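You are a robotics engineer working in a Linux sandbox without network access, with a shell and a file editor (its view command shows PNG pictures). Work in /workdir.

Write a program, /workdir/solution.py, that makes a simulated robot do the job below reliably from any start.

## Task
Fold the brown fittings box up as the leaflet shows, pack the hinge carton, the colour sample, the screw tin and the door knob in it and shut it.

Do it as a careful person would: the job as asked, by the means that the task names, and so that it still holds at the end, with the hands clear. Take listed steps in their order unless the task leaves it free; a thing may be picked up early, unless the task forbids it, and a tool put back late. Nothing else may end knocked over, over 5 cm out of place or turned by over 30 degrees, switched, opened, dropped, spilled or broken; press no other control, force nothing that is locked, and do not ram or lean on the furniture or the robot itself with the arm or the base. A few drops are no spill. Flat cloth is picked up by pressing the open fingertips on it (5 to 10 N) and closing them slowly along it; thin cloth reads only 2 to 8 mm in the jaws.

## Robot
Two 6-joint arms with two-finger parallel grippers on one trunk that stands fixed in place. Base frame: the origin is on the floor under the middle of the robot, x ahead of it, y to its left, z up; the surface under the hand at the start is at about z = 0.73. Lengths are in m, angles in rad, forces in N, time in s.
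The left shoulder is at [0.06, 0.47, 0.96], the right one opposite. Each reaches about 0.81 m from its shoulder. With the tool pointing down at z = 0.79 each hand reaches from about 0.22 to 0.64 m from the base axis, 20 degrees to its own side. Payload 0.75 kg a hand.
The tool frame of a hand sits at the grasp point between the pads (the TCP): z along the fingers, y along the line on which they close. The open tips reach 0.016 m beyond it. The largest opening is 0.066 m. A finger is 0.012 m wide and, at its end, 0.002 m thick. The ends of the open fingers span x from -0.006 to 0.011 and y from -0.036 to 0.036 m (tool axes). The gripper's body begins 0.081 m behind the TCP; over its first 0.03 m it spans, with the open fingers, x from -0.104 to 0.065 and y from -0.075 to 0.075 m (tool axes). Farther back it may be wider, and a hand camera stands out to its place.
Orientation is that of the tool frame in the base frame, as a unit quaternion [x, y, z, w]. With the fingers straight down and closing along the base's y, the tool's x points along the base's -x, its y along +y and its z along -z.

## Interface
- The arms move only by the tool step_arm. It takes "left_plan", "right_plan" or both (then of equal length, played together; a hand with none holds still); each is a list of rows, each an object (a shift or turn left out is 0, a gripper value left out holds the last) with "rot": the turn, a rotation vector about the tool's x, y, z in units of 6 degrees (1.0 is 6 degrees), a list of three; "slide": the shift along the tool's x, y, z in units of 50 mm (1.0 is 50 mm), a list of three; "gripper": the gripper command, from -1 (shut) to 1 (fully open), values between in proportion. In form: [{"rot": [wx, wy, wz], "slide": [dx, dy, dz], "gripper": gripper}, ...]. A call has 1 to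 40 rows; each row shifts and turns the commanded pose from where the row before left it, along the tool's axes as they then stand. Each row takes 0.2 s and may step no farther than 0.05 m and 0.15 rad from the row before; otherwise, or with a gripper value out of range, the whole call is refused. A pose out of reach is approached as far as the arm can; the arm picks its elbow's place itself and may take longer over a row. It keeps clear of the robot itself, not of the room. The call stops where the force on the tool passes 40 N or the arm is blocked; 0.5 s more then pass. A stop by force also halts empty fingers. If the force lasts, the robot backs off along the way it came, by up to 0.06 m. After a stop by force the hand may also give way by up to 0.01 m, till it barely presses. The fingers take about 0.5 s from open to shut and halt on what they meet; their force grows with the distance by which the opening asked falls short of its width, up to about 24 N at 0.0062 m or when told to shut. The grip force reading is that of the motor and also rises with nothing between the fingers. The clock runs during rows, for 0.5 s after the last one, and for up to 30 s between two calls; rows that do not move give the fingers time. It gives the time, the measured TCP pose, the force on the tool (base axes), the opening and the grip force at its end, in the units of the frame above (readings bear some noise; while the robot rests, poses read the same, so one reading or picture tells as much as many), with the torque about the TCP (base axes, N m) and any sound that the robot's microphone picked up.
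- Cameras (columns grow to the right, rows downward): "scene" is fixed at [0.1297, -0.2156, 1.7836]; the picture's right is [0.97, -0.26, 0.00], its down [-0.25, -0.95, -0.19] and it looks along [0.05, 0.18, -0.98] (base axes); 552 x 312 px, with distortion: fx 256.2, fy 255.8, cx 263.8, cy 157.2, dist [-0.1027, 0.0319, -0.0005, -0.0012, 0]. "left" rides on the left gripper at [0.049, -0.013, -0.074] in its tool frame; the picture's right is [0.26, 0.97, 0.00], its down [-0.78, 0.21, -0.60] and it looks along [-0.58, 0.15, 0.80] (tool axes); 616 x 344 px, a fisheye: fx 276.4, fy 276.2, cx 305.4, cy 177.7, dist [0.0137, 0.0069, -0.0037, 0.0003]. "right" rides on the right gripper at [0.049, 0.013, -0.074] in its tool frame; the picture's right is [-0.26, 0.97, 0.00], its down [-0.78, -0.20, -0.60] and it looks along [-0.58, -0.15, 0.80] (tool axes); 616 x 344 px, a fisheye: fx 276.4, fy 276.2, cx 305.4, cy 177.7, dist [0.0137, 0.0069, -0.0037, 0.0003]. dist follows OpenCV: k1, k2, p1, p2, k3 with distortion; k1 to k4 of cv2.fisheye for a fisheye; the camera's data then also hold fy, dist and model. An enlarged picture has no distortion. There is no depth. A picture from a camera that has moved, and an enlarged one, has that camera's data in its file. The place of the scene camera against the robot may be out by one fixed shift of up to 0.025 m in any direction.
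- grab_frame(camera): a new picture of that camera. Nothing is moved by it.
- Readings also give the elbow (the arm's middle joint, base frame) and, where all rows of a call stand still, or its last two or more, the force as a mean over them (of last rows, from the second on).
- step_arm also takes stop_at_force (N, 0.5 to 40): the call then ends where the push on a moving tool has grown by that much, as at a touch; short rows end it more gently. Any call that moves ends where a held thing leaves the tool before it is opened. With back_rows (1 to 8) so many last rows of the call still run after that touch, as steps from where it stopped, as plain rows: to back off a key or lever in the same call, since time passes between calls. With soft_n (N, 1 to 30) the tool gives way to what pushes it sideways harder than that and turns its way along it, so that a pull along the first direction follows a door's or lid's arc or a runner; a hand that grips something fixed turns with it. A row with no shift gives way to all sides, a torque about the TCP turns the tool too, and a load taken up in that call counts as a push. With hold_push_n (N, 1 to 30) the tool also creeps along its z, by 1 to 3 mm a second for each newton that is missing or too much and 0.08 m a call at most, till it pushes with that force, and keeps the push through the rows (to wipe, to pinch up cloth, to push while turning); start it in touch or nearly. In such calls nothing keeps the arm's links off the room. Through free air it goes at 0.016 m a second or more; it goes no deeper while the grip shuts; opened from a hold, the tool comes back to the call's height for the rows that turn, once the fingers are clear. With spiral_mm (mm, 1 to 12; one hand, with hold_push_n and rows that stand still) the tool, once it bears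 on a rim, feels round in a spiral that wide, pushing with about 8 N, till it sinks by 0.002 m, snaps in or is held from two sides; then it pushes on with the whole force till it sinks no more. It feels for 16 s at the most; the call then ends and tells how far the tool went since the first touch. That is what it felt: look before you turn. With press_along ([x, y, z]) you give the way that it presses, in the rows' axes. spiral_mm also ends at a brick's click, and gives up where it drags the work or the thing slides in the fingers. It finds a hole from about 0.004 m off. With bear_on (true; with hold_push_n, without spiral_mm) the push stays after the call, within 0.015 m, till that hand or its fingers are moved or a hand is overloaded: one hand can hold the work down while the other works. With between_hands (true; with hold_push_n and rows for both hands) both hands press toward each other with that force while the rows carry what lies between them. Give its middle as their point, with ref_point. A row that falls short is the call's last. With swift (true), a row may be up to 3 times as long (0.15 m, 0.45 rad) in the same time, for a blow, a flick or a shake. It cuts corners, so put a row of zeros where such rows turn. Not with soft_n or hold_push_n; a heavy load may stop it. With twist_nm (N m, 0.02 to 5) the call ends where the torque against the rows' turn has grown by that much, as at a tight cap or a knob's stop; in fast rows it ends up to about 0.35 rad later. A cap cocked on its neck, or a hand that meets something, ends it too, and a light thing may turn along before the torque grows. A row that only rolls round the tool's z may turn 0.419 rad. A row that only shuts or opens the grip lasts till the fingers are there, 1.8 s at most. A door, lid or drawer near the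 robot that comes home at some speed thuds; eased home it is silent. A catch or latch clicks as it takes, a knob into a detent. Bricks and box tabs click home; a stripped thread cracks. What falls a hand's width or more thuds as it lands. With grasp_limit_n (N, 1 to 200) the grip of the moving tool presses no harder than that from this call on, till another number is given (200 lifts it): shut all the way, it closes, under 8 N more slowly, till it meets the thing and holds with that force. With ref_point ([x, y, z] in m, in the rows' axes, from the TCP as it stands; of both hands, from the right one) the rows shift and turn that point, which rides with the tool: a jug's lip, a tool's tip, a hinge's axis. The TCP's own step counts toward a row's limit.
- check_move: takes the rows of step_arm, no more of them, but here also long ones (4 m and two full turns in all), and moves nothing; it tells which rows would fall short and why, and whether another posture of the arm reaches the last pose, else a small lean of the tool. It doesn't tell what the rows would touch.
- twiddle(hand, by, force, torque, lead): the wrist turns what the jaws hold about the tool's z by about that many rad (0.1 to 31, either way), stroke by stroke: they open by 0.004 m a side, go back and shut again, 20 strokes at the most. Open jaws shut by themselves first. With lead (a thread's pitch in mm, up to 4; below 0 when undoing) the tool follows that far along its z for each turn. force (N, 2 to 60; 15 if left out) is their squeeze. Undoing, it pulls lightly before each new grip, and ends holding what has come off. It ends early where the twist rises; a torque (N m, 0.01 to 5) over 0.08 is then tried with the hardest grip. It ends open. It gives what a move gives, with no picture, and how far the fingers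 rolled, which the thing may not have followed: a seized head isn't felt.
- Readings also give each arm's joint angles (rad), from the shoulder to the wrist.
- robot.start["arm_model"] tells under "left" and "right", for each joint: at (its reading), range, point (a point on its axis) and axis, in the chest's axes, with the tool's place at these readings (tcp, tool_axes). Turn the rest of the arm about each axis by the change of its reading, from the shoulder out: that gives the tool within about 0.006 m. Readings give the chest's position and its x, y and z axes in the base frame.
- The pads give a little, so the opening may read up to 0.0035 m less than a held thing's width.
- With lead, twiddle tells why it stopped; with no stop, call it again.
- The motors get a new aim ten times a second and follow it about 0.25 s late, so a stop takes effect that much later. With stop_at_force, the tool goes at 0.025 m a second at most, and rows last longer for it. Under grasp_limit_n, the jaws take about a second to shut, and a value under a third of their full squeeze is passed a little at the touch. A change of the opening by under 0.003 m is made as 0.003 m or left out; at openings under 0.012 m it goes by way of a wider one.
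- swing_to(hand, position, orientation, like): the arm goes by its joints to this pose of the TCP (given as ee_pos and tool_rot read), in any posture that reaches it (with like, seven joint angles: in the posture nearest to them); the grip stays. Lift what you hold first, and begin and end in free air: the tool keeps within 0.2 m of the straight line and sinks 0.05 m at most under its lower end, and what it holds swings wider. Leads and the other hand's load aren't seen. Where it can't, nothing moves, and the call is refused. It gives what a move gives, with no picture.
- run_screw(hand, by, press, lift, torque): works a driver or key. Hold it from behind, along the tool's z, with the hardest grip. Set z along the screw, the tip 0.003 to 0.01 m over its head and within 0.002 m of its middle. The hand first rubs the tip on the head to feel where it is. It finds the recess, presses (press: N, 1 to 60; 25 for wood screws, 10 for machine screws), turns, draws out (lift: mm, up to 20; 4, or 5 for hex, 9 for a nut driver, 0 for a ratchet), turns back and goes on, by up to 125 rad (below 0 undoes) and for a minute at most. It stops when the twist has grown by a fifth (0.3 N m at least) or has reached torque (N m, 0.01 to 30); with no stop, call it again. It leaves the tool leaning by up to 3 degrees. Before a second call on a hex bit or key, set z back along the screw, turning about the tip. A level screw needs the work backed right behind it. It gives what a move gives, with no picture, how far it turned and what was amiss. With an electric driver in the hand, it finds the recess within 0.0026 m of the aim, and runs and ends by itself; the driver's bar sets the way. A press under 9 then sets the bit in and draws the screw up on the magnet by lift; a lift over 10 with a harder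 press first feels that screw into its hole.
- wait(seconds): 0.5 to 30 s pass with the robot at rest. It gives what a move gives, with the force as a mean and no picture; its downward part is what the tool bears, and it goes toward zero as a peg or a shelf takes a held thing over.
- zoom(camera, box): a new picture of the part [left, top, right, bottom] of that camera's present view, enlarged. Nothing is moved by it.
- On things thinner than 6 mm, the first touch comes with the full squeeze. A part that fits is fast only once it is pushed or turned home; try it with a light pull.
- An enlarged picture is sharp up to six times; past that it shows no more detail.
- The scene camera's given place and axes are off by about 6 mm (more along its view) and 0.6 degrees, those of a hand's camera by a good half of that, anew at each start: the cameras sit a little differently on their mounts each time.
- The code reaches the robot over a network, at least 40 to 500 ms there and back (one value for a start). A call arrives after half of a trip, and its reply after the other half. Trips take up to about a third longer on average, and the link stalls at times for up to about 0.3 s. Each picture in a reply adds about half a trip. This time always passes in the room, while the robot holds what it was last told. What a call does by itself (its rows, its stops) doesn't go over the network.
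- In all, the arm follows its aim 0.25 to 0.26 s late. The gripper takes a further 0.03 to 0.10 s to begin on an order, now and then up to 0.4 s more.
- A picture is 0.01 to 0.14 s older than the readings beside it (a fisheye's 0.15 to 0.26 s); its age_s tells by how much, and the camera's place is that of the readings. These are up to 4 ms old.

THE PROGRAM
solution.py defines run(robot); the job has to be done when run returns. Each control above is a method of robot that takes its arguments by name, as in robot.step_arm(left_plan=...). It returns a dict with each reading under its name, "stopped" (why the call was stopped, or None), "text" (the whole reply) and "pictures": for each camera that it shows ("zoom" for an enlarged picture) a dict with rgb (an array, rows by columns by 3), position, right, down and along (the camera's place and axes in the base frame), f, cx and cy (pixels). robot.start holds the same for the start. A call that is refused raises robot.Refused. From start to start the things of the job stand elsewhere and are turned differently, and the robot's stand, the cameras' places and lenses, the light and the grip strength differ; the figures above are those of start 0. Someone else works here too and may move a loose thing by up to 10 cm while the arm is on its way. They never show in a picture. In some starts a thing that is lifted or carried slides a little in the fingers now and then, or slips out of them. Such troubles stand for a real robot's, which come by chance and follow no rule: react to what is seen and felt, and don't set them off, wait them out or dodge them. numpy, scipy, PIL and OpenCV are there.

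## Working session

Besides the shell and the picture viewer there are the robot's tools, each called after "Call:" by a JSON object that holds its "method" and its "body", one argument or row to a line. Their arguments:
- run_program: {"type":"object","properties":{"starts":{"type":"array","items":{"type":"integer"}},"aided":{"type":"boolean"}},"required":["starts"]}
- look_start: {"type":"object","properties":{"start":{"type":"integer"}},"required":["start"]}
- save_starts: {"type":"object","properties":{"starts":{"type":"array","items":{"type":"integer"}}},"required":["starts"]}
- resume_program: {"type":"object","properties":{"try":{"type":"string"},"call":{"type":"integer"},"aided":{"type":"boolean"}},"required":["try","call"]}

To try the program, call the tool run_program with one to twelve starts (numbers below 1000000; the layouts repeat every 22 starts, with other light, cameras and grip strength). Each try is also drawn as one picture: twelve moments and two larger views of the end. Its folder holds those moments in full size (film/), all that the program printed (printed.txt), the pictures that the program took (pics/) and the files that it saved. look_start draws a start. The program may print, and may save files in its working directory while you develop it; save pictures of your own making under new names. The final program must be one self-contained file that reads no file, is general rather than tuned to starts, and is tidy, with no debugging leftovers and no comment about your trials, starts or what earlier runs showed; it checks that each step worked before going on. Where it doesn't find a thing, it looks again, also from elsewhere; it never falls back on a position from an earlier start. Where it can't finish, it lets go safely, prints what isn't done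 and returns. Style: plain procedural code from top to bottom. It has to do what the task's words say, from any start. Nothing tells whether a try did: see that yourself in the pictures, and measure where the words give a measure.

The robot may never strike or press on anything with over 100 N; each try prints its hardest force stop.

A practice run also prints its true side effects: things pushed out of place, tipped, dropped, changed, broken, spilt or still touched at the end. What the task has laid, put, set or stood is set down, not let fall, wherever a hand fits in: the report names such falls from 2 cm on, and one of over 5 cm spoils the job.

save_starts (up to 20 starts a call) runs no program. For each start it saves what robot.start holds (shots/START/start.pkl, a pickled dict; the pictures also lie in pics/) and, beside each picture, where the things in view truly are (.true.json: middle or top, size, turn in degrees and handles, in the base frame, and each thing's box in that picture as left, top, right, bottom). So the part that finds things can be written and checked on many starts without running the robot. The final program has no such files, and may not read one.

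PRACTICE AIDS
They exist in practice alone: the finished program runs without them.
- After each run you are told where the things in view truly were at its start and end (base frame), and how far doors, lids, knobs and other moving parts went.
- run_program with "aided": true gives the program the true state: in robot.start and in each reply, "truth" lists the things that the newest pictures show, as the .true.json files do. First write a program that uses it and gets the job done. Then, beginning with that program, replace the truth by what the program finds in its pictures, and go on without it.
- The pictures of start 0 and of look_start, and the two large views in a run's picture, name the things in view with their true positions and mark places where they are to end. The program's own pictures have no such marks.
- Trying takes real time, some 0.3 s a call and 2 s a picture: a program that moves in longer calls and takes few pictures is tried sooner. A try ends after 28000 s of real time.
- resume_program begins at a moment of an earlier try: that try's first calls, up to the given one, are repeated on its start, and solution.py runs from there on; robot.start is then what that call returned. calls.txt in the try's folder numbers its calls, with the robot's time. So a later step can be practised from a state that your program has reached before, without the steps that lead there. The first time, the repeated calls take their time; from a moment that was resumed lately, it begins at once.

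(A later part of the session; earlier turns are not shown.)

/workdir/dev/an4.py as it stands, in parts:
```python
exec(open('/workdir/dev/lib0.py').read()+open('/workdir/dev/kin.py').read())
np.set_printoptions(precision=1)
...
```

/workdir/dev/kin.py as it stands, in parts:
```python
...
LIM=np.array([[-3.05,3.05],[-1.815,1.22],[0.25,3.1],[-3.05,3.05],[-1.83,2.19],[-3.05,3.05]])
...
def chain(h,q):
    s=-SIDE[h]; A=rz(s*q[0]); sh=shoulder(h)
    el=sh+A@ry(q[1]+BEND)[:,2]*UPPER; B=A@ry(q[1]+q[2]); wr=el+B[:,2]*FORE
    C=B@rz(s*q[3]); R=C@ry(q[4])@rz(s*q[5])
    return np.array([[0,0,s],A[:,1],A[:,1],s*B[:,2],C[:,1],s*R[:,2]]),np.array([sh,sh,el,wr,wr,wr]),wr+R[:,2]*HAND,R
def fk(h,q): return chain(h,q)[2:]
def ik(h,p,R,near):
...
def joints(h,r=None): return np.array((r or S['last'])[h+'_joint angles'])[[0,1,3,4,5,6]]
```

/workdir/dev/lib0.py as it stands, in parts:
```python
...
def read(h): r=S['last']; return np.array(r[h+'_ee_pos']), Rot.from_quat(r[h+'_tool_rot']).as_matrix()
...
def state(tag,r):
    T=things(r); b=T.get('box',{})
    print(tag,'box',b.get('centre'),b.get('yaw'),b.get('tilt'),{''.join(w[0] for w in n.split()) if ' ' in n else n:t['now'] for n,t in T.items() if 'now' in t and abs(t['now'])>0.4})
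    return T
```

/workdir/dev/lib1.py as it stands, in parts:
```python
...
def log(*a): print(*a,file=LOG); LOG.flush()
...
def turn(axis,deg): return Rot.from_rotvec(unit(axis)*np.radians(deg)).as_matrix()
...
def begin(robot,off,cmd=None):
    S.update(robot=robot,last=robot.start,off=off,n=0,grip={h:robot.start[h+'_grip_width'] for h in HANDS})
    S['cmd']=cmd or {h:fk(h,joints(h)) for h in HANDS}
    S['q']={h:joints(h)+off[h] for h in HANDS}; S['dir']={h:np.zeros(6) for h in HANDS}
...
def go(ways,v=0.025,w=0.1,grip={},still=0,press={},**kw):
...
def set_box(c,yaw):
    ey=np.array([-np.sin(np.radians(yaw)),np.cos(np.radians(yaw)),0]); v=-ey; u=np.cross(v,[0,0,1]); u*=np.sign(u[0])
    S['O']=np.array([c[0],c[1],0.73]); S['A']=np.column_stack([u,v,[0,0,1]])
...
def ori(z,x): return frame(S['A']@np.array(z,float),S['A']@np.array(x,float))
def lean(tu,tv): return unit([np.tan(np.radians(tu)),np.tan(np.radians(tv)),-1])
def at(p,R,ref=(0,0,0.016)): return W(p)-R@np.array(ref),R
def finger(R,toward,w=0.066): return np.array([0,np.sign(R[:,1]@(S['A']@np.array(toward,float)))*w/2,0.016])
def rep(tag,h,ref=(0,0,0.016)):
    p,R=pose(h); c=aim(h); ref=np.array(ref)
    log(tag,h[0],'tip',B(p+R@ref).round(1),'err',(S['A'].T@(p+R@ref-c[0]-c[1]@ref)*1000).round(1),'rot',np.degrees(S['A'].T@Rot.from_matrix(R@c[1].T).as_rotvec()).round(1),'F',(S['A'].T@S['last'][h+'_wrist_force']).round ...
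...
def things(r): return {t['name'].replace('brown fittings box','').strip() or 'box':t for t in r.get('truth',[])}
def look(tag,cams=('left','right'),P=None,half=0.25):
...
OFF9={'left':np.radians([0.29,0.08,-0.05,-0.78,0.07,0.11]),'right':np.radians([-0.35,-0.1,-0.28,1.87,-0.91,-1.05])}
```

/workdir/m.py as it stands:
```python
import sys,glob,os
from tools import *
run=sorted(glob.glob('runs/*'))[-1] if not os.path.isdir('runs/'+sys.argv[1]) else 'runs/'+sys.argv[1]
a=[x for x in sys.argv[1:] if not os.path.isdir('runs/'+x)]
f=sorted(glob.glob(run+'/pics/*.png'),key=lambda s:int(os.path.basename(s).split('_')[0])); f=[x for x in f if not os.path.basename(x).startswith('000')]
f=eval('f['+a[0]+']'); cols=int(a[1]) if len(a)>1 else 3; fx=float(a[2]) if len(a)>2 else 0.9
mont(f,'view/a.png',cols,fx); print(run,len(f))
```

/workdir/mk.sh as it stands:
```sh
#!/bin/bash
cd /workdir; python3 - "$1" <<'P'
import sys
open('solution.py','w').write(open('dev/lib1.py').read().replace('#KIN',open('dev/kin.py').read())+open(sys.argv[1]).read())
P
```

View /workdir/view/leaf.png

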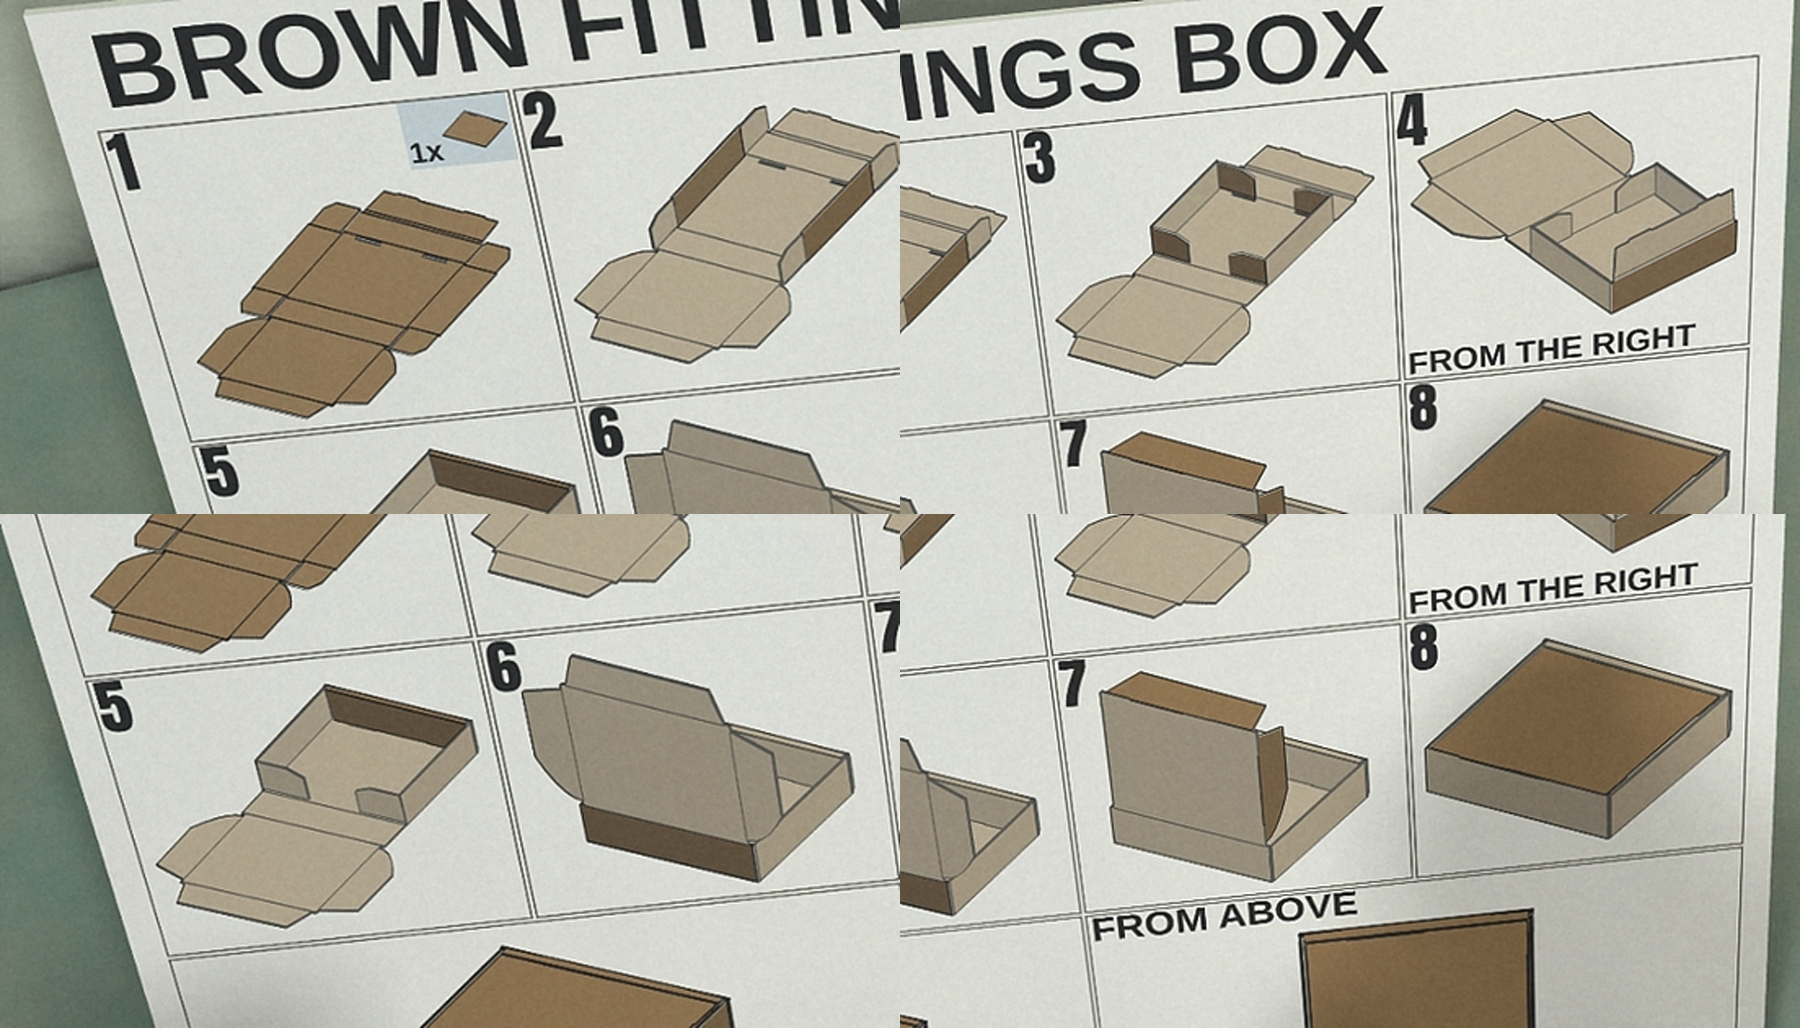

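View /workdir/runs/011_start9/film.png

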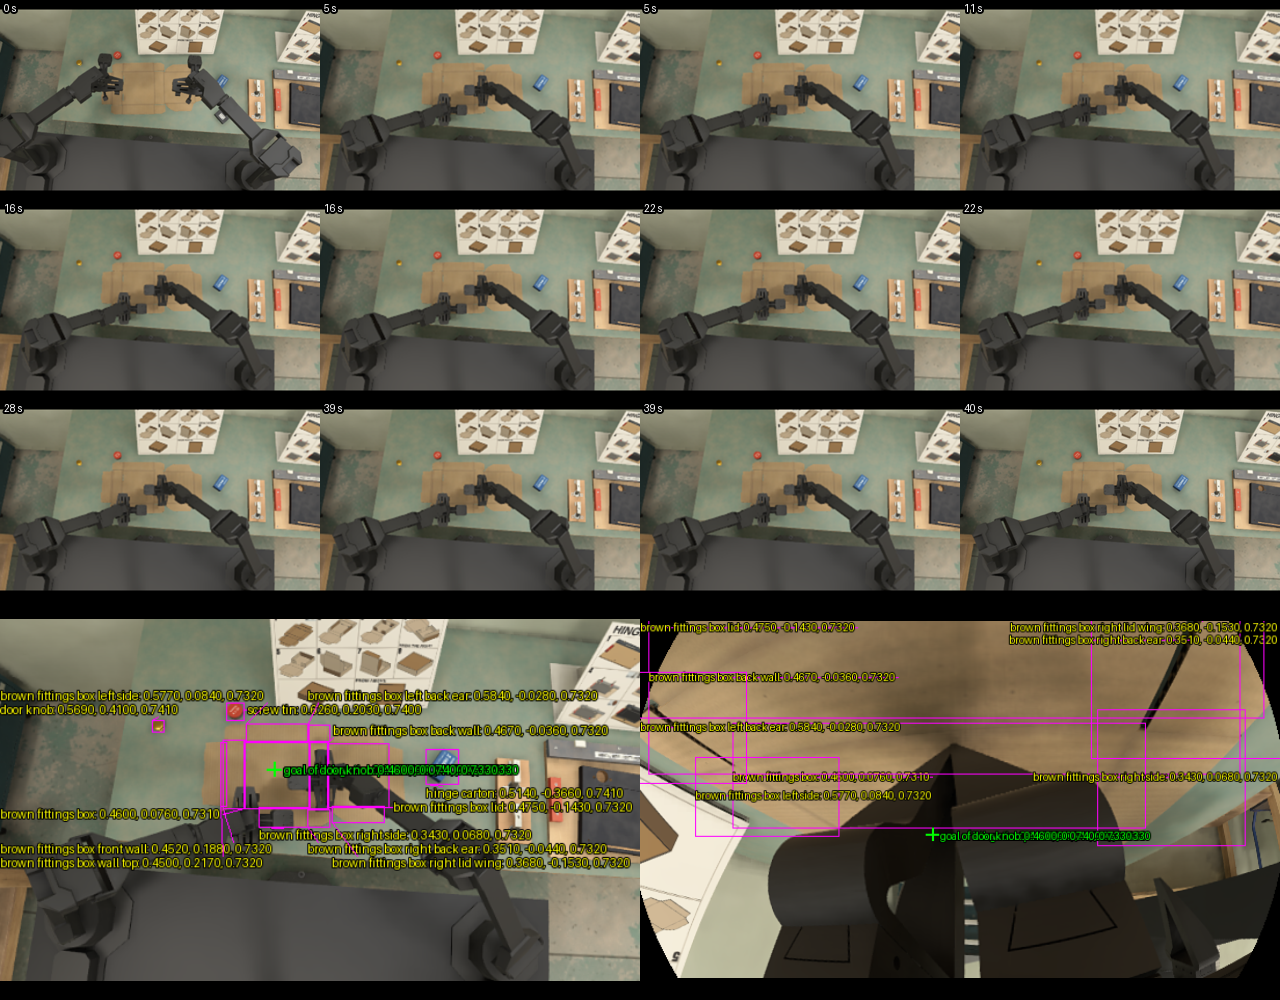

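```bash
cd /workdir; cat > dev/e5.py <<'E'
def run(robot):
    begin(robot,OFF9); b=things(robot.start)['box']; set_box(b['centre'],b['yaw'])
    F,H='left','right'
    RH=ori(lean(10,40),(0,-1,0)); R0=ori(lean(0,-25),(0,1,0)); V=55
    roll=lambda a: turn(S['A'][:,1],a*np.sign(np.linalg.det(S['A'])))@R0
    log('z after roll',S['A'].T@roll(30)[:,2])
    fi=lambda w: finger(R0,(1,0,0),w)+[0.006,0,0]
    fo=lambda w: finger(R0,(-1,0,0),w)+[0.006,0,0]
    R=roll(-1.5)
    go({H:[at((0,-65,100),RH),at((0,-65,18),RH)],F:[at((-81,V,100),R,fi(0.066)),at((-81,V,15),R,fi(0.066))]},grip={H:0})
    go({H:[at((0,-65,9),RH)],F:[at((-81,V,5),R,fi(0.066))]},v=0.004); rep('hold',H); rep('in',F,fi(0.066))
    go({},press={H:(0,0,-12)},still=2); rep('hold',H)
    go({F:[at((-81,V,3),R,fi(0.066))]},press={F:(0,0,-10)},still=2,v=0.002); rep('in',F,fi(0.066)); rep('out',F,fo(0.066))
    look('held',('left',))
    go({F:[at((-81,V,3),R,fi(0.061))]},grip={F:0.0},still=4,grasp_limit_n=8); w=S['last'][F+'_grip_width']; rep('in',F,fi(w)); rep('out',F,fo(w))
    look('pinch',('left',))
    for a in (10,20,30,40,48):
        go({F:[at((-81,V,3),roll(a),fi(w))]},w=0.04,still=1); w=S['last'][F+'_grip_width']; rep('in %d'%a,F,fi(w)); rep('out',F,fo(w)); look('roll',('left',))
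    go({},grip={F:0.066},still=3); look('open',('left',))
    go({F:[at((-81,V,60),roll(48),fi(w))]},press={F:(0,0,0)},v=0.01); look('up',('left','right'))
    S['last']=robot.wait(seconds=10); look('end',('left','right'))
E
./mk.sh dev/e5.py
```

```text
(no output)
```

Call:
{"method": "run_program", "body": {
  "starts": [9],
  "aided": true
}}

```text
start 9: the program ran to its end; ended at 39 s after 25 calls; force stops 1, the hardest at 49 N; side effects: kit box is still touched; picture: runs/013_start9/film.png
truly, at the start (base frame, m): brown fittings box middle [0.454, 0.073, 0.731], turned -175.0 degrees; hinge carton middle [0.514, -0.366, 0.741], turned 147.0 degrees; brown fittings box inside top [0.455, 0.072, 0.733], turned -175.0 degrees; colour sample middle [0.332, -0.374, 0.739], turned 44.0 degrees; screw tin middle [0.626, 0.203, 0.74], turned -38.0 degrees; door knob middle [0.569, 0.41, 0.741], turned 113.0 degrees; brown fittings box right front ear middle [0.328, 0.175, 0.731], turned to -0.0 degrees (shut 90.0, open 0.0); brown fittings box front wall middle [0.444, 0.185, 0.731], turned to -0.0 degrees (shut 90.0, open 0.0); brown fittings box wall top middle [0.442, 0.214, 0.731], turned to -0.0 degrees (shut 90.0, open 0.0); brown fittings box inner wall middle [0.439, 0.242, 0.731], turned to -0.0 degrees (shut 90.0, open 0.0); brown fittings box right lid wing middle [0.368, -0.158, 0.731], turned to 0.0 degrees (shut 90.0, open 0.0); brown fittings box right side middle [0.338, 0.063, 0.731], turned to 0.0 degrees (shut 90.0, open 0.0); brown fittings box lid middle [0.474, -0.145, 0.731], turned to 0.0 degrees (shut 90.0, open 0.0); brown fittings box right back ear middle [0.348, -0.048, 0.731], turned to 0.0 degrees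 (shut 90.0, open 0.0); brown fittings box lid flap middle [0.483, -0.247, 0.731], turned to 0.0 degrees (shut 90.0, open 0.0); brown fittings box back wall middle [0.464, -0.038, 0.731], turned to -0.0 degrees (shut 90.0, open 0.0)
truly, at the end (base frame, m): brown fittings box middle [0.476, 0.069, 0.749], turned -178.0 degrees; hinge carton middle [0.514, -0.366, 0.741], turned 147.0 degrees; brown fittings box inside top [0.476, 0.067, 0.75], turned -178.0 degrees; colour sample middle [0.332, -0.374, 0.739], turned 44.0 degrees; screw tin middle [0.626, 0.203, 0.74], turned -38.0 degrees; door knob middle [0.569, 0.41, 0.741], turned 113.0 degrees; brown fittings box back wall middle [0.48, -0.042, 0.732], turned to 9.3 degrees (shut 90.0, open 0.0); brown fittings box right front ear middle [0.355, 0.175, 0.77], turned to 0.0 degrees (shut 90.0, open 0.0); brown fittings box right side middle [0.359, 0.064, 0.749], turned to 0.1 degrees (shut 90.0, open 0.0); brown fittings box right back ear middle [0.363, -0.046, 0.733], turned to 8.5 degrees (shut 90.0, open 0.0); brown fittings box front wall middle [0.472, 0.179, 0.769], turned to 0.1 degrees (shut 90.0, open 0.0); brown fittings box wall top middle [0.471, 0.207, 0.775], turned to 0.1 degrees (shut 90.0, open 0.0); brown fittings box left back ear middle [0.597, -0.037, 0.732], turned to 8.9 degrees (shut 90.0, open 0.0); brown fittings box lid middle [0.484, -0.149, 0.732], turned to 1.2 degrees (shut 90.0, open 0.0); brown fittings box inner wall middle [0.47, 0.235, 0.78], turned to -0.0 degrees (shut 90.0, open 0.0); brown fittings box left side middle [0.593, 0.073, 0.748], turned to 0.0 degrees (shut 90.0, open 0.0)
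truly, parts that move: brown fittings box right front ear turns from 90 (shut) to 0 (open) degrees: -0 at the start, -0 to -0 on the way, 0 at the end; brown fittings box front wall turns from 90 (shut) to 0 (open) degrees: -0 at the start, -0 to 0.1 on the way, 0.1 at the end; brown fittings box wall top turns from 90 (shut) to 0 (open) degrees: -0 at the start, -0 to 0.1 on the way, 0.1 at the end; brown fittings box inner wall turns from 90 (shut) to 0 (open) degrees: -0 at the start, -0 to -0 on the way, -0 at the end; brown fittings box right lid wing turns from 90 (shut) to 0 (open) degrees: 0 at the start, 0 to 0 on the way, 0 at the end; brown fittings box right side turns from 90 (shut) to 0 (open) degrees: 0 at the start, 0 to 14 on the way, 0.1 at the end; brown fittings box lid turns from 90 (shut) to 0 (open) degrees: 0 at the start, 0 to 1.2 on the way, 1.2 at the end; brown fittings box right back ear turns from 90 (shut) to 0 (open) degrees: 0 at the start, 0 to 9.5 on the way, 8.5 at the end
```

```bash
cd /workdir; cat $(ls -d runs/* | tail -1)/log.txt; python3 m.py : 4 0.7
```

```text
z after roll [-0.4532 -0.4226 -0.7849]
hold r tip [  0.2 -64.3   9.2] err [0.2 0.7 0.2] rot [-0.1  0.2  0. ] F [-6.7 -5.8  8.2] w 0.0
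in l tip [-80.1  57.5   4.3] err [ 0.9  2.5 -0.7] rot [ 0.3 -0.1  0.2] F [-1.8  4.4  4.8] w 0.0659
hold r tip [  1.1 -64.3   8.8] err [ 1.1  0.7 -0.2] rot [-0.1 -0.2  0.3] F [-3.4 -3.8 21. ] w 0.0
in l tip [-79.1  56.8   3.8] err [1.9 1.8 0.8] rot [ 0.2 -0.4 -0.2] F [-8.1 10.5 23.1] w 0.0651
out l tip [-145.1   57.1    1.6] err [1.9 2.1 0.3] rot [ 0.2 -0.4 -0.2] F [-8.1 10.5 23.1] w 0.0651
#5 held box [0.456, 0.075, 0.731] -174.0 0 {}
in l tip [-79.3  57.2   3.2] err [1.6 2.2 0.2] rot [ 0.2 -0.2 -0.1] F [-6.9 10.3 22.7] w 0.0613
out l tip [-140.5   57.4    1.4] err [ 1.6  2.4 -0. ] rot [ 0.2 -0.2 -0.1] F [-6.9 10.3 22.7] w 0.0613
#7 pinch box [0.456, 0.075, 0.731] -174.0 0 {'rs': 0.5}
in 10 l tip [-78.9  56.9   3.5] err [2.4 1.9 0.5] rot [ 0.1 -0.6 -0.3] F [-7.   7.4 20.4] w 0.0608
out l tip [-138.9   57.2   13.4] err [ 2.3  2.2 -0.2] rot [ 0.1 -0.6 -0.3] F [-7.   7.4 20.4] w 0.0608
#9 roll box [0.456, 0.075, 0.731] -174.0 0 {'rs': 14.0}
in 20 l tip [-80.9  57.6   4.4] err [ 8.9  2.6 -1.7] rot [-0.2 -1.2 -0.4] F [ 1.5 -0.8 13. ] w 0.0421
out l tip [-120.7   57.9   18. ] err [ 8.6  2.9 -2.6] rot [-0.2 -1.2 -0.4] F [ 1.5 -0.8 13. ] w 0.0421
#11 roll box [0.456, 0.075, 0.731] -174.0 0 {}
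in 30 l tip [-89.2  60.2   4.8] err [ 6.4  5.2 -6.6] rot [ 0.6 -0.3  0.2] F [ 1.1 -0.2  8.8] w 0.0084
out l tip [-96.5  60.2   9. ] err [ 6.4  5.2 -6.6] rot [ 0.6 -0.3  0.2] F [ 1.1 -0.2  8.8] w 0.0084
#13 roll box [0.456, 0.075, 0.731] -174.0 0 {}
in 40 l tip [-90.1  59.2   2.8] err [-5.9  4.2 -2.9] rot [ 1.3  1.6 -0.6] F [-7.6  8.2 21. ] w 0.0
out l tip [-90.1  59.2   2.8] err [-5.9  4.2 -2.9] rot [ 1.3  1.6 -0.6] F [-7.6  8.2 21. ] w 0.0
#15 roll box [0.457, 0.075, 0.731] -174.0 0 {}
in 48 l tip [-86.7  57.7   3.1] err [-5.7  2.7  0.1] rot [ 2.7 -0.1 -1.5] F [-19.6  14.3  29.5] w 0.0
out l tip [-86.7  57.7   3.1] err [-5.7  2.7  0.1] rot [ 2.7 -0.1 -1.5] F [-19.6  14.3  29.5] w 0.0
#17 roll box [0.459, 0.073, 0.731] -174.0 0 {}
   !! ['stopped in row 1 (left hand): the force on the tool passed its limit at 49 N (the readings are from after the stop); the commanded pose is now the measured one']
STOPPED stopped in row 1 (left hand): the force on the tool passed its limit at 49 N (the readings are from after the stop); the commanded pose is now the measured one
#19 open box [0.466, 0.069, 0.732] -175.0 1 {'bw': 0.5, 'lbe': 0.6, 'rbe': 0.6}
#22 up box [0.473, 0.068, 0.747] -177.0 10 {'bw': 10.1, 'lbe': 9.5, 'rbe': 9.5}
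#24 end box [0.476, 0.069, 0.749] -178.0 11 {'bw': 9.3, 'lbe': 8.9, 'lid': 1.2, 'rbe': 8.5}
runs/013_start9 12
```

View /workdir/view/a.png

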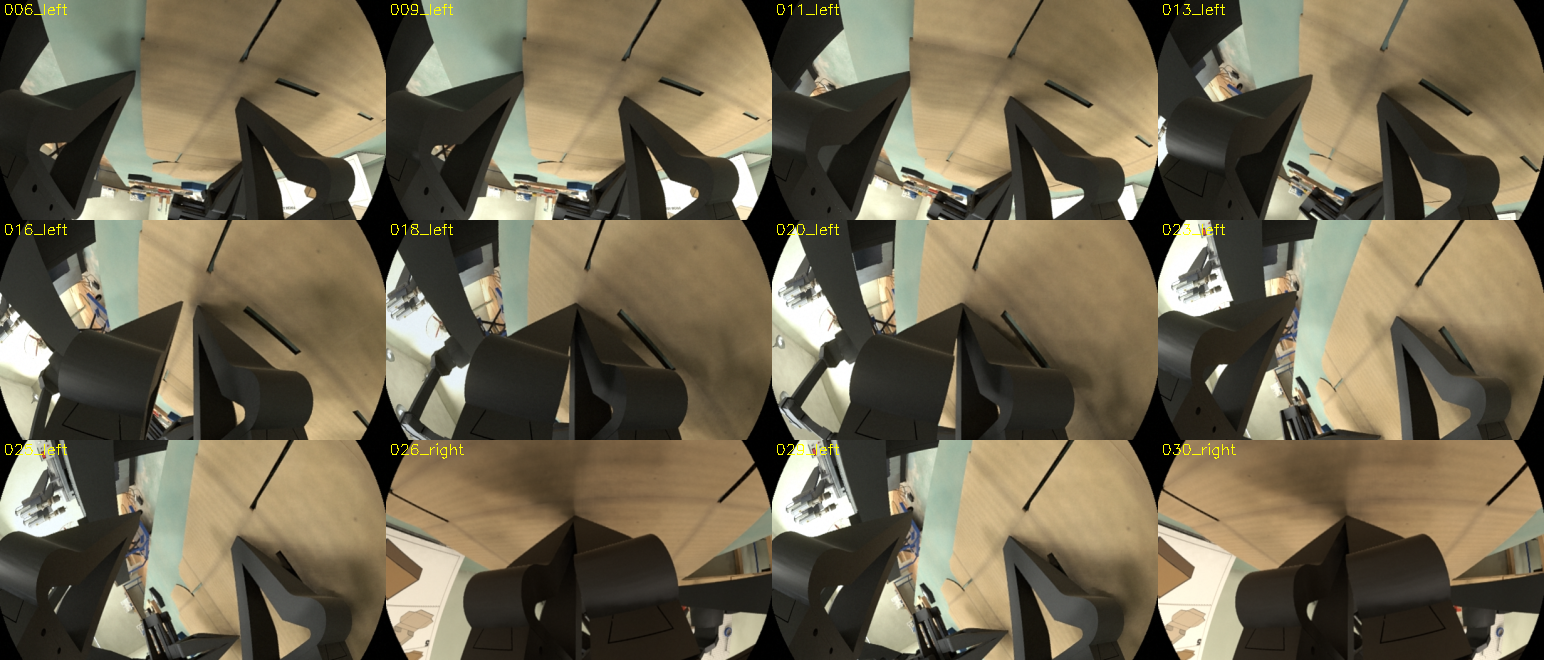

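```bash
cd /workdir; cat > dev/e5.py <<'E'
def run(robot):
    begin(robot,OFF9); b=things(robot.start)['box']; set_box(b['centre'],b['yaw'])
    F,H='left','right'
    RH=ori(lean(10,40),(0,-1,0)); R0=ori(lean(0,-8),(0,1,0)); V=60
    roll=lambda a: turn(S['A'][:,1],a*np.sign(np.linalg.det(S['A'])))@R0
    fi=lambda w: finger(R0,(1,0,0),w)+[0.006,0,0]
    fo=lambda w: finger(R0,(-1,0,0),w)+[0.006,0,0]
    R=roll(-2.3)
    go({H:[at((0,-70,100),RH),at((0,-70,18),RH)],F:[at((-81,V,100),R,fi(0.066)),at((-81,V,15),R,fi(0.066))]},grip={H:0})
    go({H:[at((0,-70,9),RH)],F:[at((-81,V,5),R,fi(0.066))]},v=0.004); rep('hold',H); rep('in',F,fi(0.066))
    go({},press={H:(0,0,-10)},still=2); rep('hold',H)
    go({F:[at((-81,V,3),R,fi(0.066))]},press={F:(0,0,-7)},still=2,v=0.002); rep('in',F,fi(0.066)); rep('out',F,fo(0.066))
    go({F:[at((-81,V,3),R,fi(0.061))]},grip={F:0.054},still=3,grasp_limit_n=14); w=S['last'][F+'_grip_width']; rep('in',F,fi(w)); rep('out',F,fo(w))
    look('pinch',('left',))
    for a in (40,):
        go({F:[at((-81,V,3),roll(b),fi(w)) for b in range(5,a+1,5)]},w=0.13); w=S['last'][F+'_grip_width']; rep('in %d'%a,F,fi(w)); rep('out',F,fo(w)); look('roll',('left',))
    go({F:[at((-81,V,12),roll(40),fi(w))]},press={F:(0,0,0)},grip={F:0.066},still=3); look('open',('left',))
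    go({F:[at((-81,V,80),roll(40),fi(w))]},v=0.01); look('up',('left','right'))
    S['last']=robot.wait(seconds=10); look('end',('left','right'))
E
./mk.sh dev/e5.py
```

```text
(no output)
```

Call:
{"method": "run_program", "body": {
  "starts": [9],
  "aided": true
}}

```text
start 9: the program ran to its end; ended at 30 s after 16 calls; force stops 0; side effects: kit box is still touched; picture: runs/014_start9/film.png
truly, at the start (base frame, m): brown fittings box middle [0.454, 0.073, 0.731], turned -175.0 degrees; hinge carton middle [0.514, -0.366, 0.741], turned 147.0 degrees; brown fittings box inside top [0.455, 0.072, 0.733], turned -175.0 degrees; colour sample middle [0.332, -0.374, 0.739], turned 44.0 degrees; screw tin middle [0.626, 0.203, 0.74], turned -38.0 degrees; door knob middle [0.569, 0.41, 0.741], turned 113.0 degrees; brown fittings box right front ear middle [0.328, 0.175, 0.731], turned to -0.0 degrees (shut 90.0, open 0.0); brown fittings box front wall middle [0.444, 0.185, 0.731], turned to -0.0 degrees (shut 90.0, open 0.0); brown fittings box wall top middle [0.442, 0.214, 0.731], turned to -0.0 degrees (shut 90.0, open 0.0); brown fittings box inner wall middle [0.439, 0.242, 0.731], turned to -0.0 degrees (shut 90.0, open 0.0); brown fittings box right lid wing middle [0.368, -0.158, 0.731], turned to 0.0 degrees (shut 90.0, open 0.0); brown fittings box right side middle [0.338, 0.063, 0.731], turned to 0.0 degrees (shut 90.0, open 0.0); brown fittings box lid middle [0.474, -0.145, 0.731], turned to 0.0 degrees (shut 90.0, open 0.0); brown fittings box right back ear middle [0.348, -0.048, 0.731], turned to 0.0 degrees (shut 90.0, open 0.0); brown fittings box lid flap middle [0.483, -0.247, 0.731], turned to 0.0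 degrees (shut 90.0, open 0.0); brown fittings box back wall middle [0.464, -0.038, 0.731], turned to -0.0 degrees (shut 90.0, open 0.0)
truly, at the end (base frame, m): brown fittings box middle [0.457, 0.076, 0.731], turned -174.0 degrees; hinge carton middle [0.514, -0.366, 0.741], turned 147.0 degrees; brown fittings box inside top [0.457, 0.075, 0.733], turned -174.0 degrees; colour sample middle [0.332, -0.374, 0.739], turned 44.0 degrees; screw tin middle [0.626, 0.203, 0.74], turned -38.0 degrees; door knob middle [0.569, 0.41, 0.741], turned 113.0 degrees; brown fittings box back wall middle [0.468, -0.035, 0.731], turned to 0.0 degrees (shut 90.0, open 0.0); brown fittings box right back ear middle [0.353, -0.046, 0.74], turned to 0.0 degrees (shut 90.0, open 0.0); brown fittings box right side middle [0.342, 0.065, 0.74], turned to 18.8 degrees (shut 90.0, open 0.0); brown fittings box right front ear middle [0.331, 0.177, 0.74], turned to 0.0 degrees (shut 90.0, open 0.0); brown fittings box left back ear middle [0.585, -0.023, 0.732], turned to 0.0 degrees (shut 90.0, open 0.0); brown fittings box lid middle [0.479, -0.142, 0.732], turned to -0.0 degrees (shut 90.0, open 0.0); brown fittings box left side middle [0.574, 0.088, 0.732], turned to 0.0 degrees (shut 90.0, open 0.0); brown fittings box front wall middle [0.446, 0.188, 0.732], turned to 0.0 degrees (shut 90.0, open 0.0); brown fittings box wall top middle [0.443, 0.217, 0.732], turned to -0.0 degrees (shut 90.0, open 0.0); brown fittings box right lid wing middle [0.373, -0.156, 0.732], turned to 0.0 degrees (shut 90.0, open 0.0)
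truly, parts that move: brown fittings box right front ear turns from 90 (shut) to 0 (open) degrees: -0 at the start, -0 to -0 on the way, 0 at the end; brown fittings box front wall turns from 90 (shut) to 0 (open) degrees: -0 at the start, -0 to -0 on the way, 0 at the end; brown fittings box wall top turns from 90 (shut) to 0 (open) degrees: -0 at the start, -0 to -0 on the way, -0 at the end; brown fittings box inner wall turns from 90 (shut) to 0 (open) degrees: -0 at the start, -0 to -0 on the way, -0 at the end; brown fittings box right lid wing turns from 90 (shut) to 0 (open) degrees: 0 at the start, 0 to 0 on the way, 0 at the end; brown fittings box right side turns from 90 (shut) to 0 (open) degrees: 0 at the start, 0 to 18.8 on the way, 18.8 at the end; brown fittings box lid turns from 90 (shut) to 0 (open) degrees: 0 at the start, 0 to 0 on the way, -0 at the end; brown fittings box right back ear turns from 90 (shut) to 0 (open) degrees: 0 at the start, 0 to 0 on the way, 0 at the end
```

```bash
cd /workdir; cat $(ls -d runs/* | tail -1)/log.txt; python3 m.py : 4 0.7
```

```text
hold r tip [  0.2 -69.4   8.9] err [ 0.2  0.6 -0.1] rot [-0.2  0.1 -0. ] F [-7.  -5.9  8.4] w 0.0
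in l tip [-81.5  61.8   3.3] err [-0.5  1.8 -1.7] rot [ 0.4  0.2 -0. ] F [-0.7  3.5  5.9] w 0.0659
hold r tip [  1.6 -69.2   8.9] err [ 1.6  0.8 -0.1] rot [-0.1 -0.2  0. ] F [-6.9 -6.9 20.9] w 0.0
in l tip [-80.9  61.7   3. ] err [0.1 1.7 0. ] rot [0.3 0.1 0.3] F [-4.   6.3 21.1] w 0.0656
out l tip [-146.9   61.3    0.5] err [0.1 1.3 0.1] rot [0.3 0.1 0.3] F [-4.   6.3 21.1] w 0.0656
in l tip [-80.6  62.    3.5] err [1.1 2.  0.5] rot [0.6 0.1 0.2] F [-4.7  6.7 19.1] w 0.0597
out l tip [-140.2   61.9    1.2] err [1.1 1.9 0.6] rot [0.6 0.1 0.2] F [-4.7  6.7 19.1] w 0.0597
#6 pinch box [0.456, 0.076, 0.731] -174.0 0 {}
in 40 l tip [-80.4  62.    4.5] err [ 3.1  2.  -0.6] rot [ 0.3 -0.1  0.1] F [-4.7  5.2 14.6] w 0.0532
out l tip [-121.2   61.7   38.6] err [ 3.1  1.7 -0.6] rot [ 0.3 -0.1  0.1] F [-4.7  5.2 14.6] w 0.0532
#8 roll box [0.456, 0.076, 0.731] -174.0 0 {'rs': 18.8}
#10 open box [0.456, 0.076, 0.731] -174.0 0 {'rs': 18.8}
#13 up box [0.456, 0.076, 0.731] -174.0 0 {'rs': 18.8}
#15 end box [0.457, 0.076, 0.731] -174.0 0 {'rs': 18.8}
runs/014_start9 7
```

```bash
cd /workdir; cat > dev/lib2.py <<'E'
import numpy as np, pickle, cv2, os
from scipy.spatial.transform import Rotation as Rot
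np.set_printoptions(precision=4,suppress=True,linewidth=200)
HANDS=('left','right'); S={}
LOG=open('log.txt','w')
def log(*a): print(*a,file=LOG); LOG.flush()
def unit(v): v=np.array(v,float); return v/np.linalg.norm(v)
def turn(axis,deg): return Rot.from_rotvec(unit(axis)*np.radians(deg)).as_matrix()
def frame(z,x):
    z=unit(z); x=unit(np.array(x,float)-np.dot(x,z)*z); return np.column_stack([x,np.cross(z,x),z])
def angle(R0,R1): return np.linalg.norm(Rot.from_matrix(R0.T@R1).as_rotvec())
sin=lambda a: np.sin(np.radians(a)); cos=lambda a: np.cos(np.radians(a))
#KIN
def friction(h,q):
    ax,pt,p,R=chain(h,q); r=lambda c:np.hypot(*(c-pt[0])[:2])
    g=9.8*(0.4*r(pt[2])+0.3*(r(pt[2])+r(pt[4]))+0.3*r(pt[4])+0.45*r(p-R[:,2]*0.095))
    return np.array([2.5,3+1.85*g,8.0,3.5,4.5,3.0])/1000
def pose(h): return fk(h,joints(h)+S['off'][h])
def width(h): return S['last'][h+'_grip_width']*1000
def begin(robot,off):
    S.update(robot=robot,last=robot.start,off=off,n=0,w={h:66. for h in HANDS},press={})
    S['cmd']={h:fk(h,joints(h)) for h in HANDS}
    S['q']={h:joints(h)+off[h] for h in HANDS}; S['dir']={h:np.zeros(6) for h in HANDS}
def mark(tag):
    st={k:v for k,v in S.items() if k not in('robot','last','scene')}
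    pickle.dump(st,open('state_%s.pkl'%tag,'wb')); log('MARK',tag,'call',S['n'])
def restore(robot):
    import base64
    S.update(pickle.loads(base64.b64decode(STATE))); S.update(robot=robot,last=robot.start)
def aim(h): return fk(h,S['q'][h])
def densify(start,way,v,w,g):
    out=[]; p0,R0,w0=start
    for p1,R1,w1 in way:
        w1=w0 if w1 is None else w1
        n=max(1,int(np.ceil(max(np.linalg.norm(p1-p0)/v,angle(R0,R1)/w,abs(w1-w0)/g)-1e-6)))
        rv=Rot.from_matrix(R0.T@R1).as_rotvec()
        out+=[(p0+(p1-p0)*i/n,R0@Rot.from_rotvec(rv*i/n).as_matrix(),w0+(w1-w0)*i/n) for i in range(1,n+1)]
        p0,R0,w0=p1,R1,w1
    return out
KP=np.array([85,230,220,40,120,20.])
def go(ways={},v=25,w=6,g=30,grip={},still=0,press={},**kw):
    S['press'].update(press); S['w'].update(grip)
    P={h:densify((*aim(h),S['w'][h]),way,v/1000,np.radians(w),g) for h,way in ways.items()}
    for h in list(grip)+list(press): P.setdefault(h,[(*aim(h),S['w'][h])])
    n=max(len(p) for p in P.values())+still
    for h in P: P[h]+=[P[h][-1]]*(n-len(P[h]))
    for i in range(0,n,40):
        plans={}
        for h in P:
            p,R=S['cmd'][h]; rows=[]
            for pn,Rn,wn in P[h][i:i+40]:
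                q=ik(h,pn,Rn,S['q'][h])
                if np.any(q<LIM[:,0]) or np.any(q>LIM[:,1]): log('LIMIT',h,q); raise RuntimeError('limit %s %s'%(h,q))
                d=S['dir'][h]=np.clip(S['dir'][h]+(q-S['q'][h])/0.003,-1,1); S['q'][h]=q; S['w'][h]=wn
                ax,pt,pp,RR=chain(h,q); Fp=S['A']@np.array(S['press'].get(h,(0,0,0)),float)
                if abs(q[4])<0.15 and not S.get('warned'): log('   near singular',h,q); S['warned']=1
                pn,Rn=fk(h,q-S['off'][h]+d*friction(h,q)+np.cross(ax,pp+RR[:,2]*0.016-pt)@Fp/KP)
                rows.append({'slide':[float(a) for a in R.T@(pn-p)/0.05],'rot':[float(a) for a in Rot.from_matrix(R.T@Rn).as_rotvec()/np.radians(6)],'gripper':float(np.clip(wn/33-1,-1,1))})
                p,R=pn,Rn
            plans[h+'_plan']=rows; S['cmd'][h]=(p,R)
        r=S['robot'].step_arm(**plans,**kw); S['last']=r; S['n']+=1
        extra=[l for l in r['text'].split('\n') if not l.startswith(('left','right','chest','time_s','stops so far'))]
        if extra: log('   !!',extra)
        if r['stopped']:
            for h in P: S['cmd'][h]=fk(h,joints(h)); S['q'][h]=joints(h)+S['off'][h]
            return r
    return r
def wait(t): S['last']=S['robot'].wait(seconds=t); S['n']+=1
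def set_box(c,yaw):
    ey=np.array([-sin(yaw),cos(yaw),0]); v=-ey; u=np.cross(v,[0,0,1]); u*=np.sign(u[0])
    S['O']=np.array([c[0],c[1],0.73]); S['A']=np.column_stack([u,v,[0,0,1]])
def W(p): return S['O']+S['A']@np.array(p,float)/1000
def B(p): return S['A'].T@(p-S['O'])*1000
def ori(z,x): return frame(S['A']@np.array(z,float),S['A']@np.array(x,float))
def spin(axis,deg,R): return turn(S['A']@np.array(axis,float),deg*np.linalg.det(S['A']))@R
def lean(tu,tv): return unit([np.tan(np.radians(tu)),np.tan(np.radians(tv)),-1])
def at(p,R,ref=(0,0,16),w=None): return W(p)-R@np.array(ref)/1000,R,w
def finger(R,toward,w=66,x=0): return np.array([x,np.sign(R[:,1]@(S['A']@np.array(toward,float)))*w/2,16])
def rep(tag,h,ref=(0,0,16)):
    p,R=pose(h); c=aim(h); ref=np.array(ref)/1000
    log(tag,h[0],'tip',B(p+R@ref).round(1),'err',(S['A'].T@(p+R@ref-c[0]-c[1]@ref)*1000).round(1),'rot',np.degrees(S['A'].T@Rot.from_matrix(R@c[1].T).as_rotvec()).round(1),'F',(S['A'].T@S['last'][h+'_wrist_force']).round(0),'w %.1f'%width(h))
def project(c,P):
    d=np.asarray(P,float)-c['position']; x,y,z=d@c['right'],d@c['down'],d@c['along']
    return np.stack([c['cx']+c['f']*x/z,c['cy']+c['f']*y/z],-1)
def things(r): return {t['name'].replace('brown fittings box','').strip() or 'box':t for t in r.get('truth',[])}
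def look(tag,cams=('left','right'),P=None,half=0.25):
    T={}; rb=S['robot']
    for cam in cams:
        if cam=='zoom':
            if 'scene' not in S: S['scene']=rb.grab_frame(camera='scene')['pictures']['scene']; S['n']+=1
            c=S['scene']; X=W(P or (0,0,0)); u,v=project(c,X); w=half*c['f']/((X-c['position'])@c['along'])
            r=rb.zoom(camera='scene',box=[max(0,u-w),max(0,v-w*0.57),min(552,u+w),min(312,v+w*0.57)])
        else: r=rb.grab_frame(camera=cam)
        S['n']+=1; T.update(things(r))
    b=T.get('box',{})
    log('#%d'%S['n'],tag,'box',b.get('centre'),b.get('yaw'),b.get('tilt'),' '.join('%s=%.1f'%(''.join(w[0] for w in n.split()) if ' ' in n else n,t['now']) for n,t in sorted(T.items()) if 'now' in t and abs(t['now'])>0.4))
    return T
def rebox(T):
    """exact box frame from the hinge truths"""
    b=T['box']; yaw=b['yaw']; set_box(b['centre'],yaw)
OFF9={'left':np.radians([0.29,0.08,-0.05,-0.78,0.07,0.11]),'right':np.radians([-0.35,-0.1,-0.28,1.87,-0.91,-1.05])}
E
cat > mk.sh <<'E'
#!/bin/bash
# usage: mk.sh exp.py [state.pkl]
cd /workdir; python3 - "$@" <<'P'
import sys,base64
s=open('dev/lib2.py').read().replace('#KIN',open('dev/kin.py').read())
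if len(sys.argv)>2: s+='STATE=%r\n'%base64.b64encode(open(sys.argv[2],'rb').read())
open('solution.py','w').write(s+open(sys.argv[1]).read())
P
E
cat > dev/e6.py <<'E'
def run(robot):
    begin(robot,OFF9); rebox(things(robot.start))
    F,H='left','right'
    R0=ori(lean(0,-8),(0,1,0)); V=40
    roll=lambda a: spin((0,1,0),a,R0)
    fi=lambda w: finger(R0,(1,0,0),w,6); fo=lambda w: finger(R0,(-1,0,0),w,6)
    P=lambda a,w,z=3,cmd=None,u=-81: at((u,V,z),roll(a),fi(w),w if cmd is None else cmd)
    def show(t): rep(t,F,fi(width(F))); return look(t,('right',))
    go({H:[at((-60,-170,110),ori(lean(0,25),(0,-1,0)))],F:[P(-2.3,66,100),P(-2.3,66,15)]})
    go({F:[P(-2.3,66,5)]},v=4)
    go({F:[P(-2.3,66)]},press={F:(0,0,-10)},still=2,v=2); rep('out',F,fo(66)); show('down')
    go({F:[P(-2.3,60,cmd=55)]},still=3,grasp_limit_n=14); w=width(F); rep('out',F,fo(w))
    go({F:[P(a,w,cmd=55) for a in range(5,31,5)]},w=7.5); show('roll30')
    go({F:[P(30,66)]},still=1); show('open')
    go({F:[P(-2.3,66)]}); show('back')
    go({F:[P(-2.3,60,cmd=50)]},still=3); w=width(F); show('pinch2')
    go({F:[P(a,w,cmd=50) for a in range(5,46,5)]},w=7.5); show('roll45')
    go({F:[P(45,66)]},still=1); show('open')
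    go({F:[P(-2.3,66)]}); show('back')
    go({F:[P(0,66,8)]},press={F:(0,0,0)}); show('free')
    mark('a')
E
./mk.sh dev/e6.py
```

```text
(no output)
```

Call:
{"method": "run_program", "body": {
  "starts": [9],
  "aided": true
}}

```text
start 9: the program ran to its end; ended at 25 s after 21 calls; force stops 0; side effects: none; picture: runs/015_start9/film.png
truly, at the start (base frame, m): brown fittings box middle [0.454, 0.073, 0.731], turned -175.0 degrees; hinge carton middle [0.514, -0.366, 0.741], turned 147.0 degrees; brown fittings box inside top [0.455, 0.072, 0.733], turned -175.0 degrees; colour sample middle [0.332, -0.374, 0.739], turned 44.0 degrees; screw tin middle [0.626, 0.203, 0.74], turned -38.0 degrees; door knob middle [0.569, 0.41, 0.741], turned 113.0 degrees; brown fittings box right front ear middle [0.328, 0.175, 0.731], turned to -0.0 degrees (shut 90.0, open 0.0); brown fittings box front wall middle [0.444, 0.185, 0.731], turned to -0.0 degrees (shut 90.0, open 0.0); brown fittings box wall top middle [0.442, 0.214, 0.731], turned to -0.0 degrees (shut 90.0, open 0.0); brown fittings box inner wall middle [0.439, 0.242, 0.731], turned to -0.0 degrees (shut 90.0, open 0.0); brown fittings box right lid wing middle [0.368, -0.158, 0.731], turned to 0.0 degrees (shut 90.0, open 0.0); brown fittings box right side middle [0.338, 0.063, 0.731], turned to 0.0 degrees (shut 90.0, open 0.0); brown fittings box lid middle [0.474, -0.145, 0.731], turned to 0.0 degrees (shut 90.0, open 0.0); brown fittings box right back ear middle [0.348, -0.048, 0.731], turned to 0.0 degrees (shut 90.0, open 0.0); brown fittings box lid flap middle [0.483, -0.247, 0.731], turned to 0.0 degrees (shut 90.0, open 0.0); brown fittings box back wall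 middle [0.464, -0.038, 0.731], turned to -0.0 degrees (shut 90.0, open 0.0)
truly, at the end (base frame, m): brown fittings box middle [0.458, 0.073, 0.732], turned -174.0 degrees; hinge carton middle [0.514, -0.366, 0.741], turned 147.0 degrees; brown fittings box inside top [0.459, 0.071, 0.733], turned -174.0 degrees; colour sample middle [0.332, -0.374, 0.739], turned 44.0 degrees; screw tin middle [0.626, 0.203, 0.74], turned -38.0 degrees; door knob middle [0.569, 0.41, 0.741], turned 113.0 degrees; brown fittings box right side middle [0.346, 0.061, 0.745], turned to 31.5 degrees (shut 90.0, open 0.0); brown fittings box right front ear middle [0.334, 0.173, 0.745], turned to 0.0 degrees (shut 90.0, open 0.0); brown fittings box right back ear middle [0.358, -0.05, 0.745], turned to 0.0 degrees (shut 90.0, open 0.0); brown fittings box right lid wing middle [0.376, -0.16, 0.732], turned to 0.0 degrees (shut 90.0, open 0.0); brown fittings box front wall middle [0.447, 0.184, 0.732], turned to 0.1 degrees (shut 90.0, open 0.0); brown fittings box lid middle [0.482, -0.145, 0.731], turned to 0.0 degrees (shut 90.0, open 0.0); brown fittings box back wall middle [0.47, -0.039, 0.731], turned to -0.0 degrees (shut 90.0, open 0.0); brown fittings box wall top middle [0.444, 0.213, 0.732], turned to 0.0 degrees (shut 90.0, open 0.0); brown fittings box inner wall middle [0.44, 0.241, 0.732], turned to 0.0 degrees (shut 90.0, open 0.0); brown fittings box lid flap middle [0.493, -0.247, 0.732], turned to 0.0 degrees (shut 90.0, open 0.0)
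truly, parts that move: brown fittings box right front ear turns from 90 (shut) to 0 (open) degrees: -0 at the start, -0 to -0 on the way, 0 at the end; brown fittings box front wall turns from 90 (shut) to 0 (open) degrees: -0 at the start, -0 to 0.1 on the way, 0.1 at the end; brown fittings box wall top turns from 90 (shut) to 0 (open) degrees: -0 at the start, -0 to -0 on the way, 0 at the end; brown fittings box inner wall turns from 90 (shut) to 0 (open) degrees: -0 at the start, -0 to -0 on the way, 0 at the end; brown fittings box right lid wing turns from 90 (shut) to 0 (open) degrees: 0 at the start, 0 to 0 on the way, 0 at the end; brown fittings box right side turns from 90 (shut) to 0 (open) degrees: 0 at the start, 0 to 65.8 on the way, 31.5 at the end; brown fittings box lid turns from 90 (shut) to 0 (open) degrees: 0 at the start, -0.1 to 0 on the way, 0 at the end; brown fittings box right back ear turns from 90 (shut) to 0 (open) degrees: 0 at the start, 0 to 0 on the way, 0 at the end
```

```bash
cd /workdir; cat $(ls -d runs/* | tail -1)/log.txt; python3 m.py : 4 0.7
```

```text
out l tip [-147.7   42.5    0.5] err [-0.8  2.5  0.2] rot [ 0.6 -0.  -0.1] F [-3.  6. 26.] w 65.6
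down l tip [-82.   42.4   3.2] err [-0.8  2.4  0.2] rot [ 0.6 -0.  -0.1] F [-3.  6. 26.] w 65.6
#4 down box [0.455, 0.073, 0.731] -175.0 0 
out l tip [-142.5   42.2    0.8] err [-1.5  2.2  0.2] rot [ 0.7  0.  -0. ] F [-8. 10. 23.] w 60.2
roll30 l tip [-82.7  41.9   4.5] err [-0.3  1.9  0.7] rot [ 0.7 -0.2 -0.8] F [-6.  8. 22.] w 57.0
#7 roll30 box [0.454, 0.073, 0.731] -175.0 0 rs=38.8
open l tip [-81.9  41.8   4.1] err [-0.4  1.8  0.8] rot [ 0.9  0.1 -0. ] F [ 3. -3. 10.] w 64.8
#9 open box [0.454, 0.073, 0.731] -175.0 0 rs=14.1
back l tip [-82.4  41.3   3.6] err [-1.2  1.3  0.6] rot [0.4 0.1 0.3] F [ 1. -1. 11.] w 65.6
#11 back box [0.455, 0.073, 0.731] -175.0 0 rs=14.1
pinch2 l tip [-86.5  40.8   3.1] err [-2.7  0.8  0.2] rot [ 0.7 -0.1 -1. ] F [-7.  6. 20.] w 54.5
#13 pinch2 box [0.455, 0.073, 0.732] -174.0 0 rs=14.5
roll45 l tip [-85.9  39.6   4.3] err [-2.8 -0.4 -0.8] rot [ 0.7  0.1 -1. ] F [-7.  6. 20.] w 48.6
#15 roll45 box [0.456, 0.073, 0.731] -174.0 0 rs=65.8
open l tip [-83.   39.2   4. ] err [-1.3 -0.8  0.3] rot [ 0.9  0.2 -0.6] F [ 3. -3. 11.] w 64.0
#17 open box [0.459, 0.072, 0.732] -174.0 0 rs=31.5
back l tip [-84.3  38.2   3.9] err [-3.1 -1.8  0.9] rot [ 0.1 -0.1 -0.7] F [ 1. -5.  9.] w 65.6
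#19 back box [0.459, 0.072, 0.732] -174.0 0 rs=31.5
free l tip [-80.   42.1   7.2] err [ 1.2  2.1 -0.8] rot [ 0.5 -0.1 -0. ] F [ 0.  1. -4.] w 65.6
#21 free box [0.458, 0.073, 0.732] -174.0 0 rs=31.5
MARK a call 21
runs/015_start9 9
```

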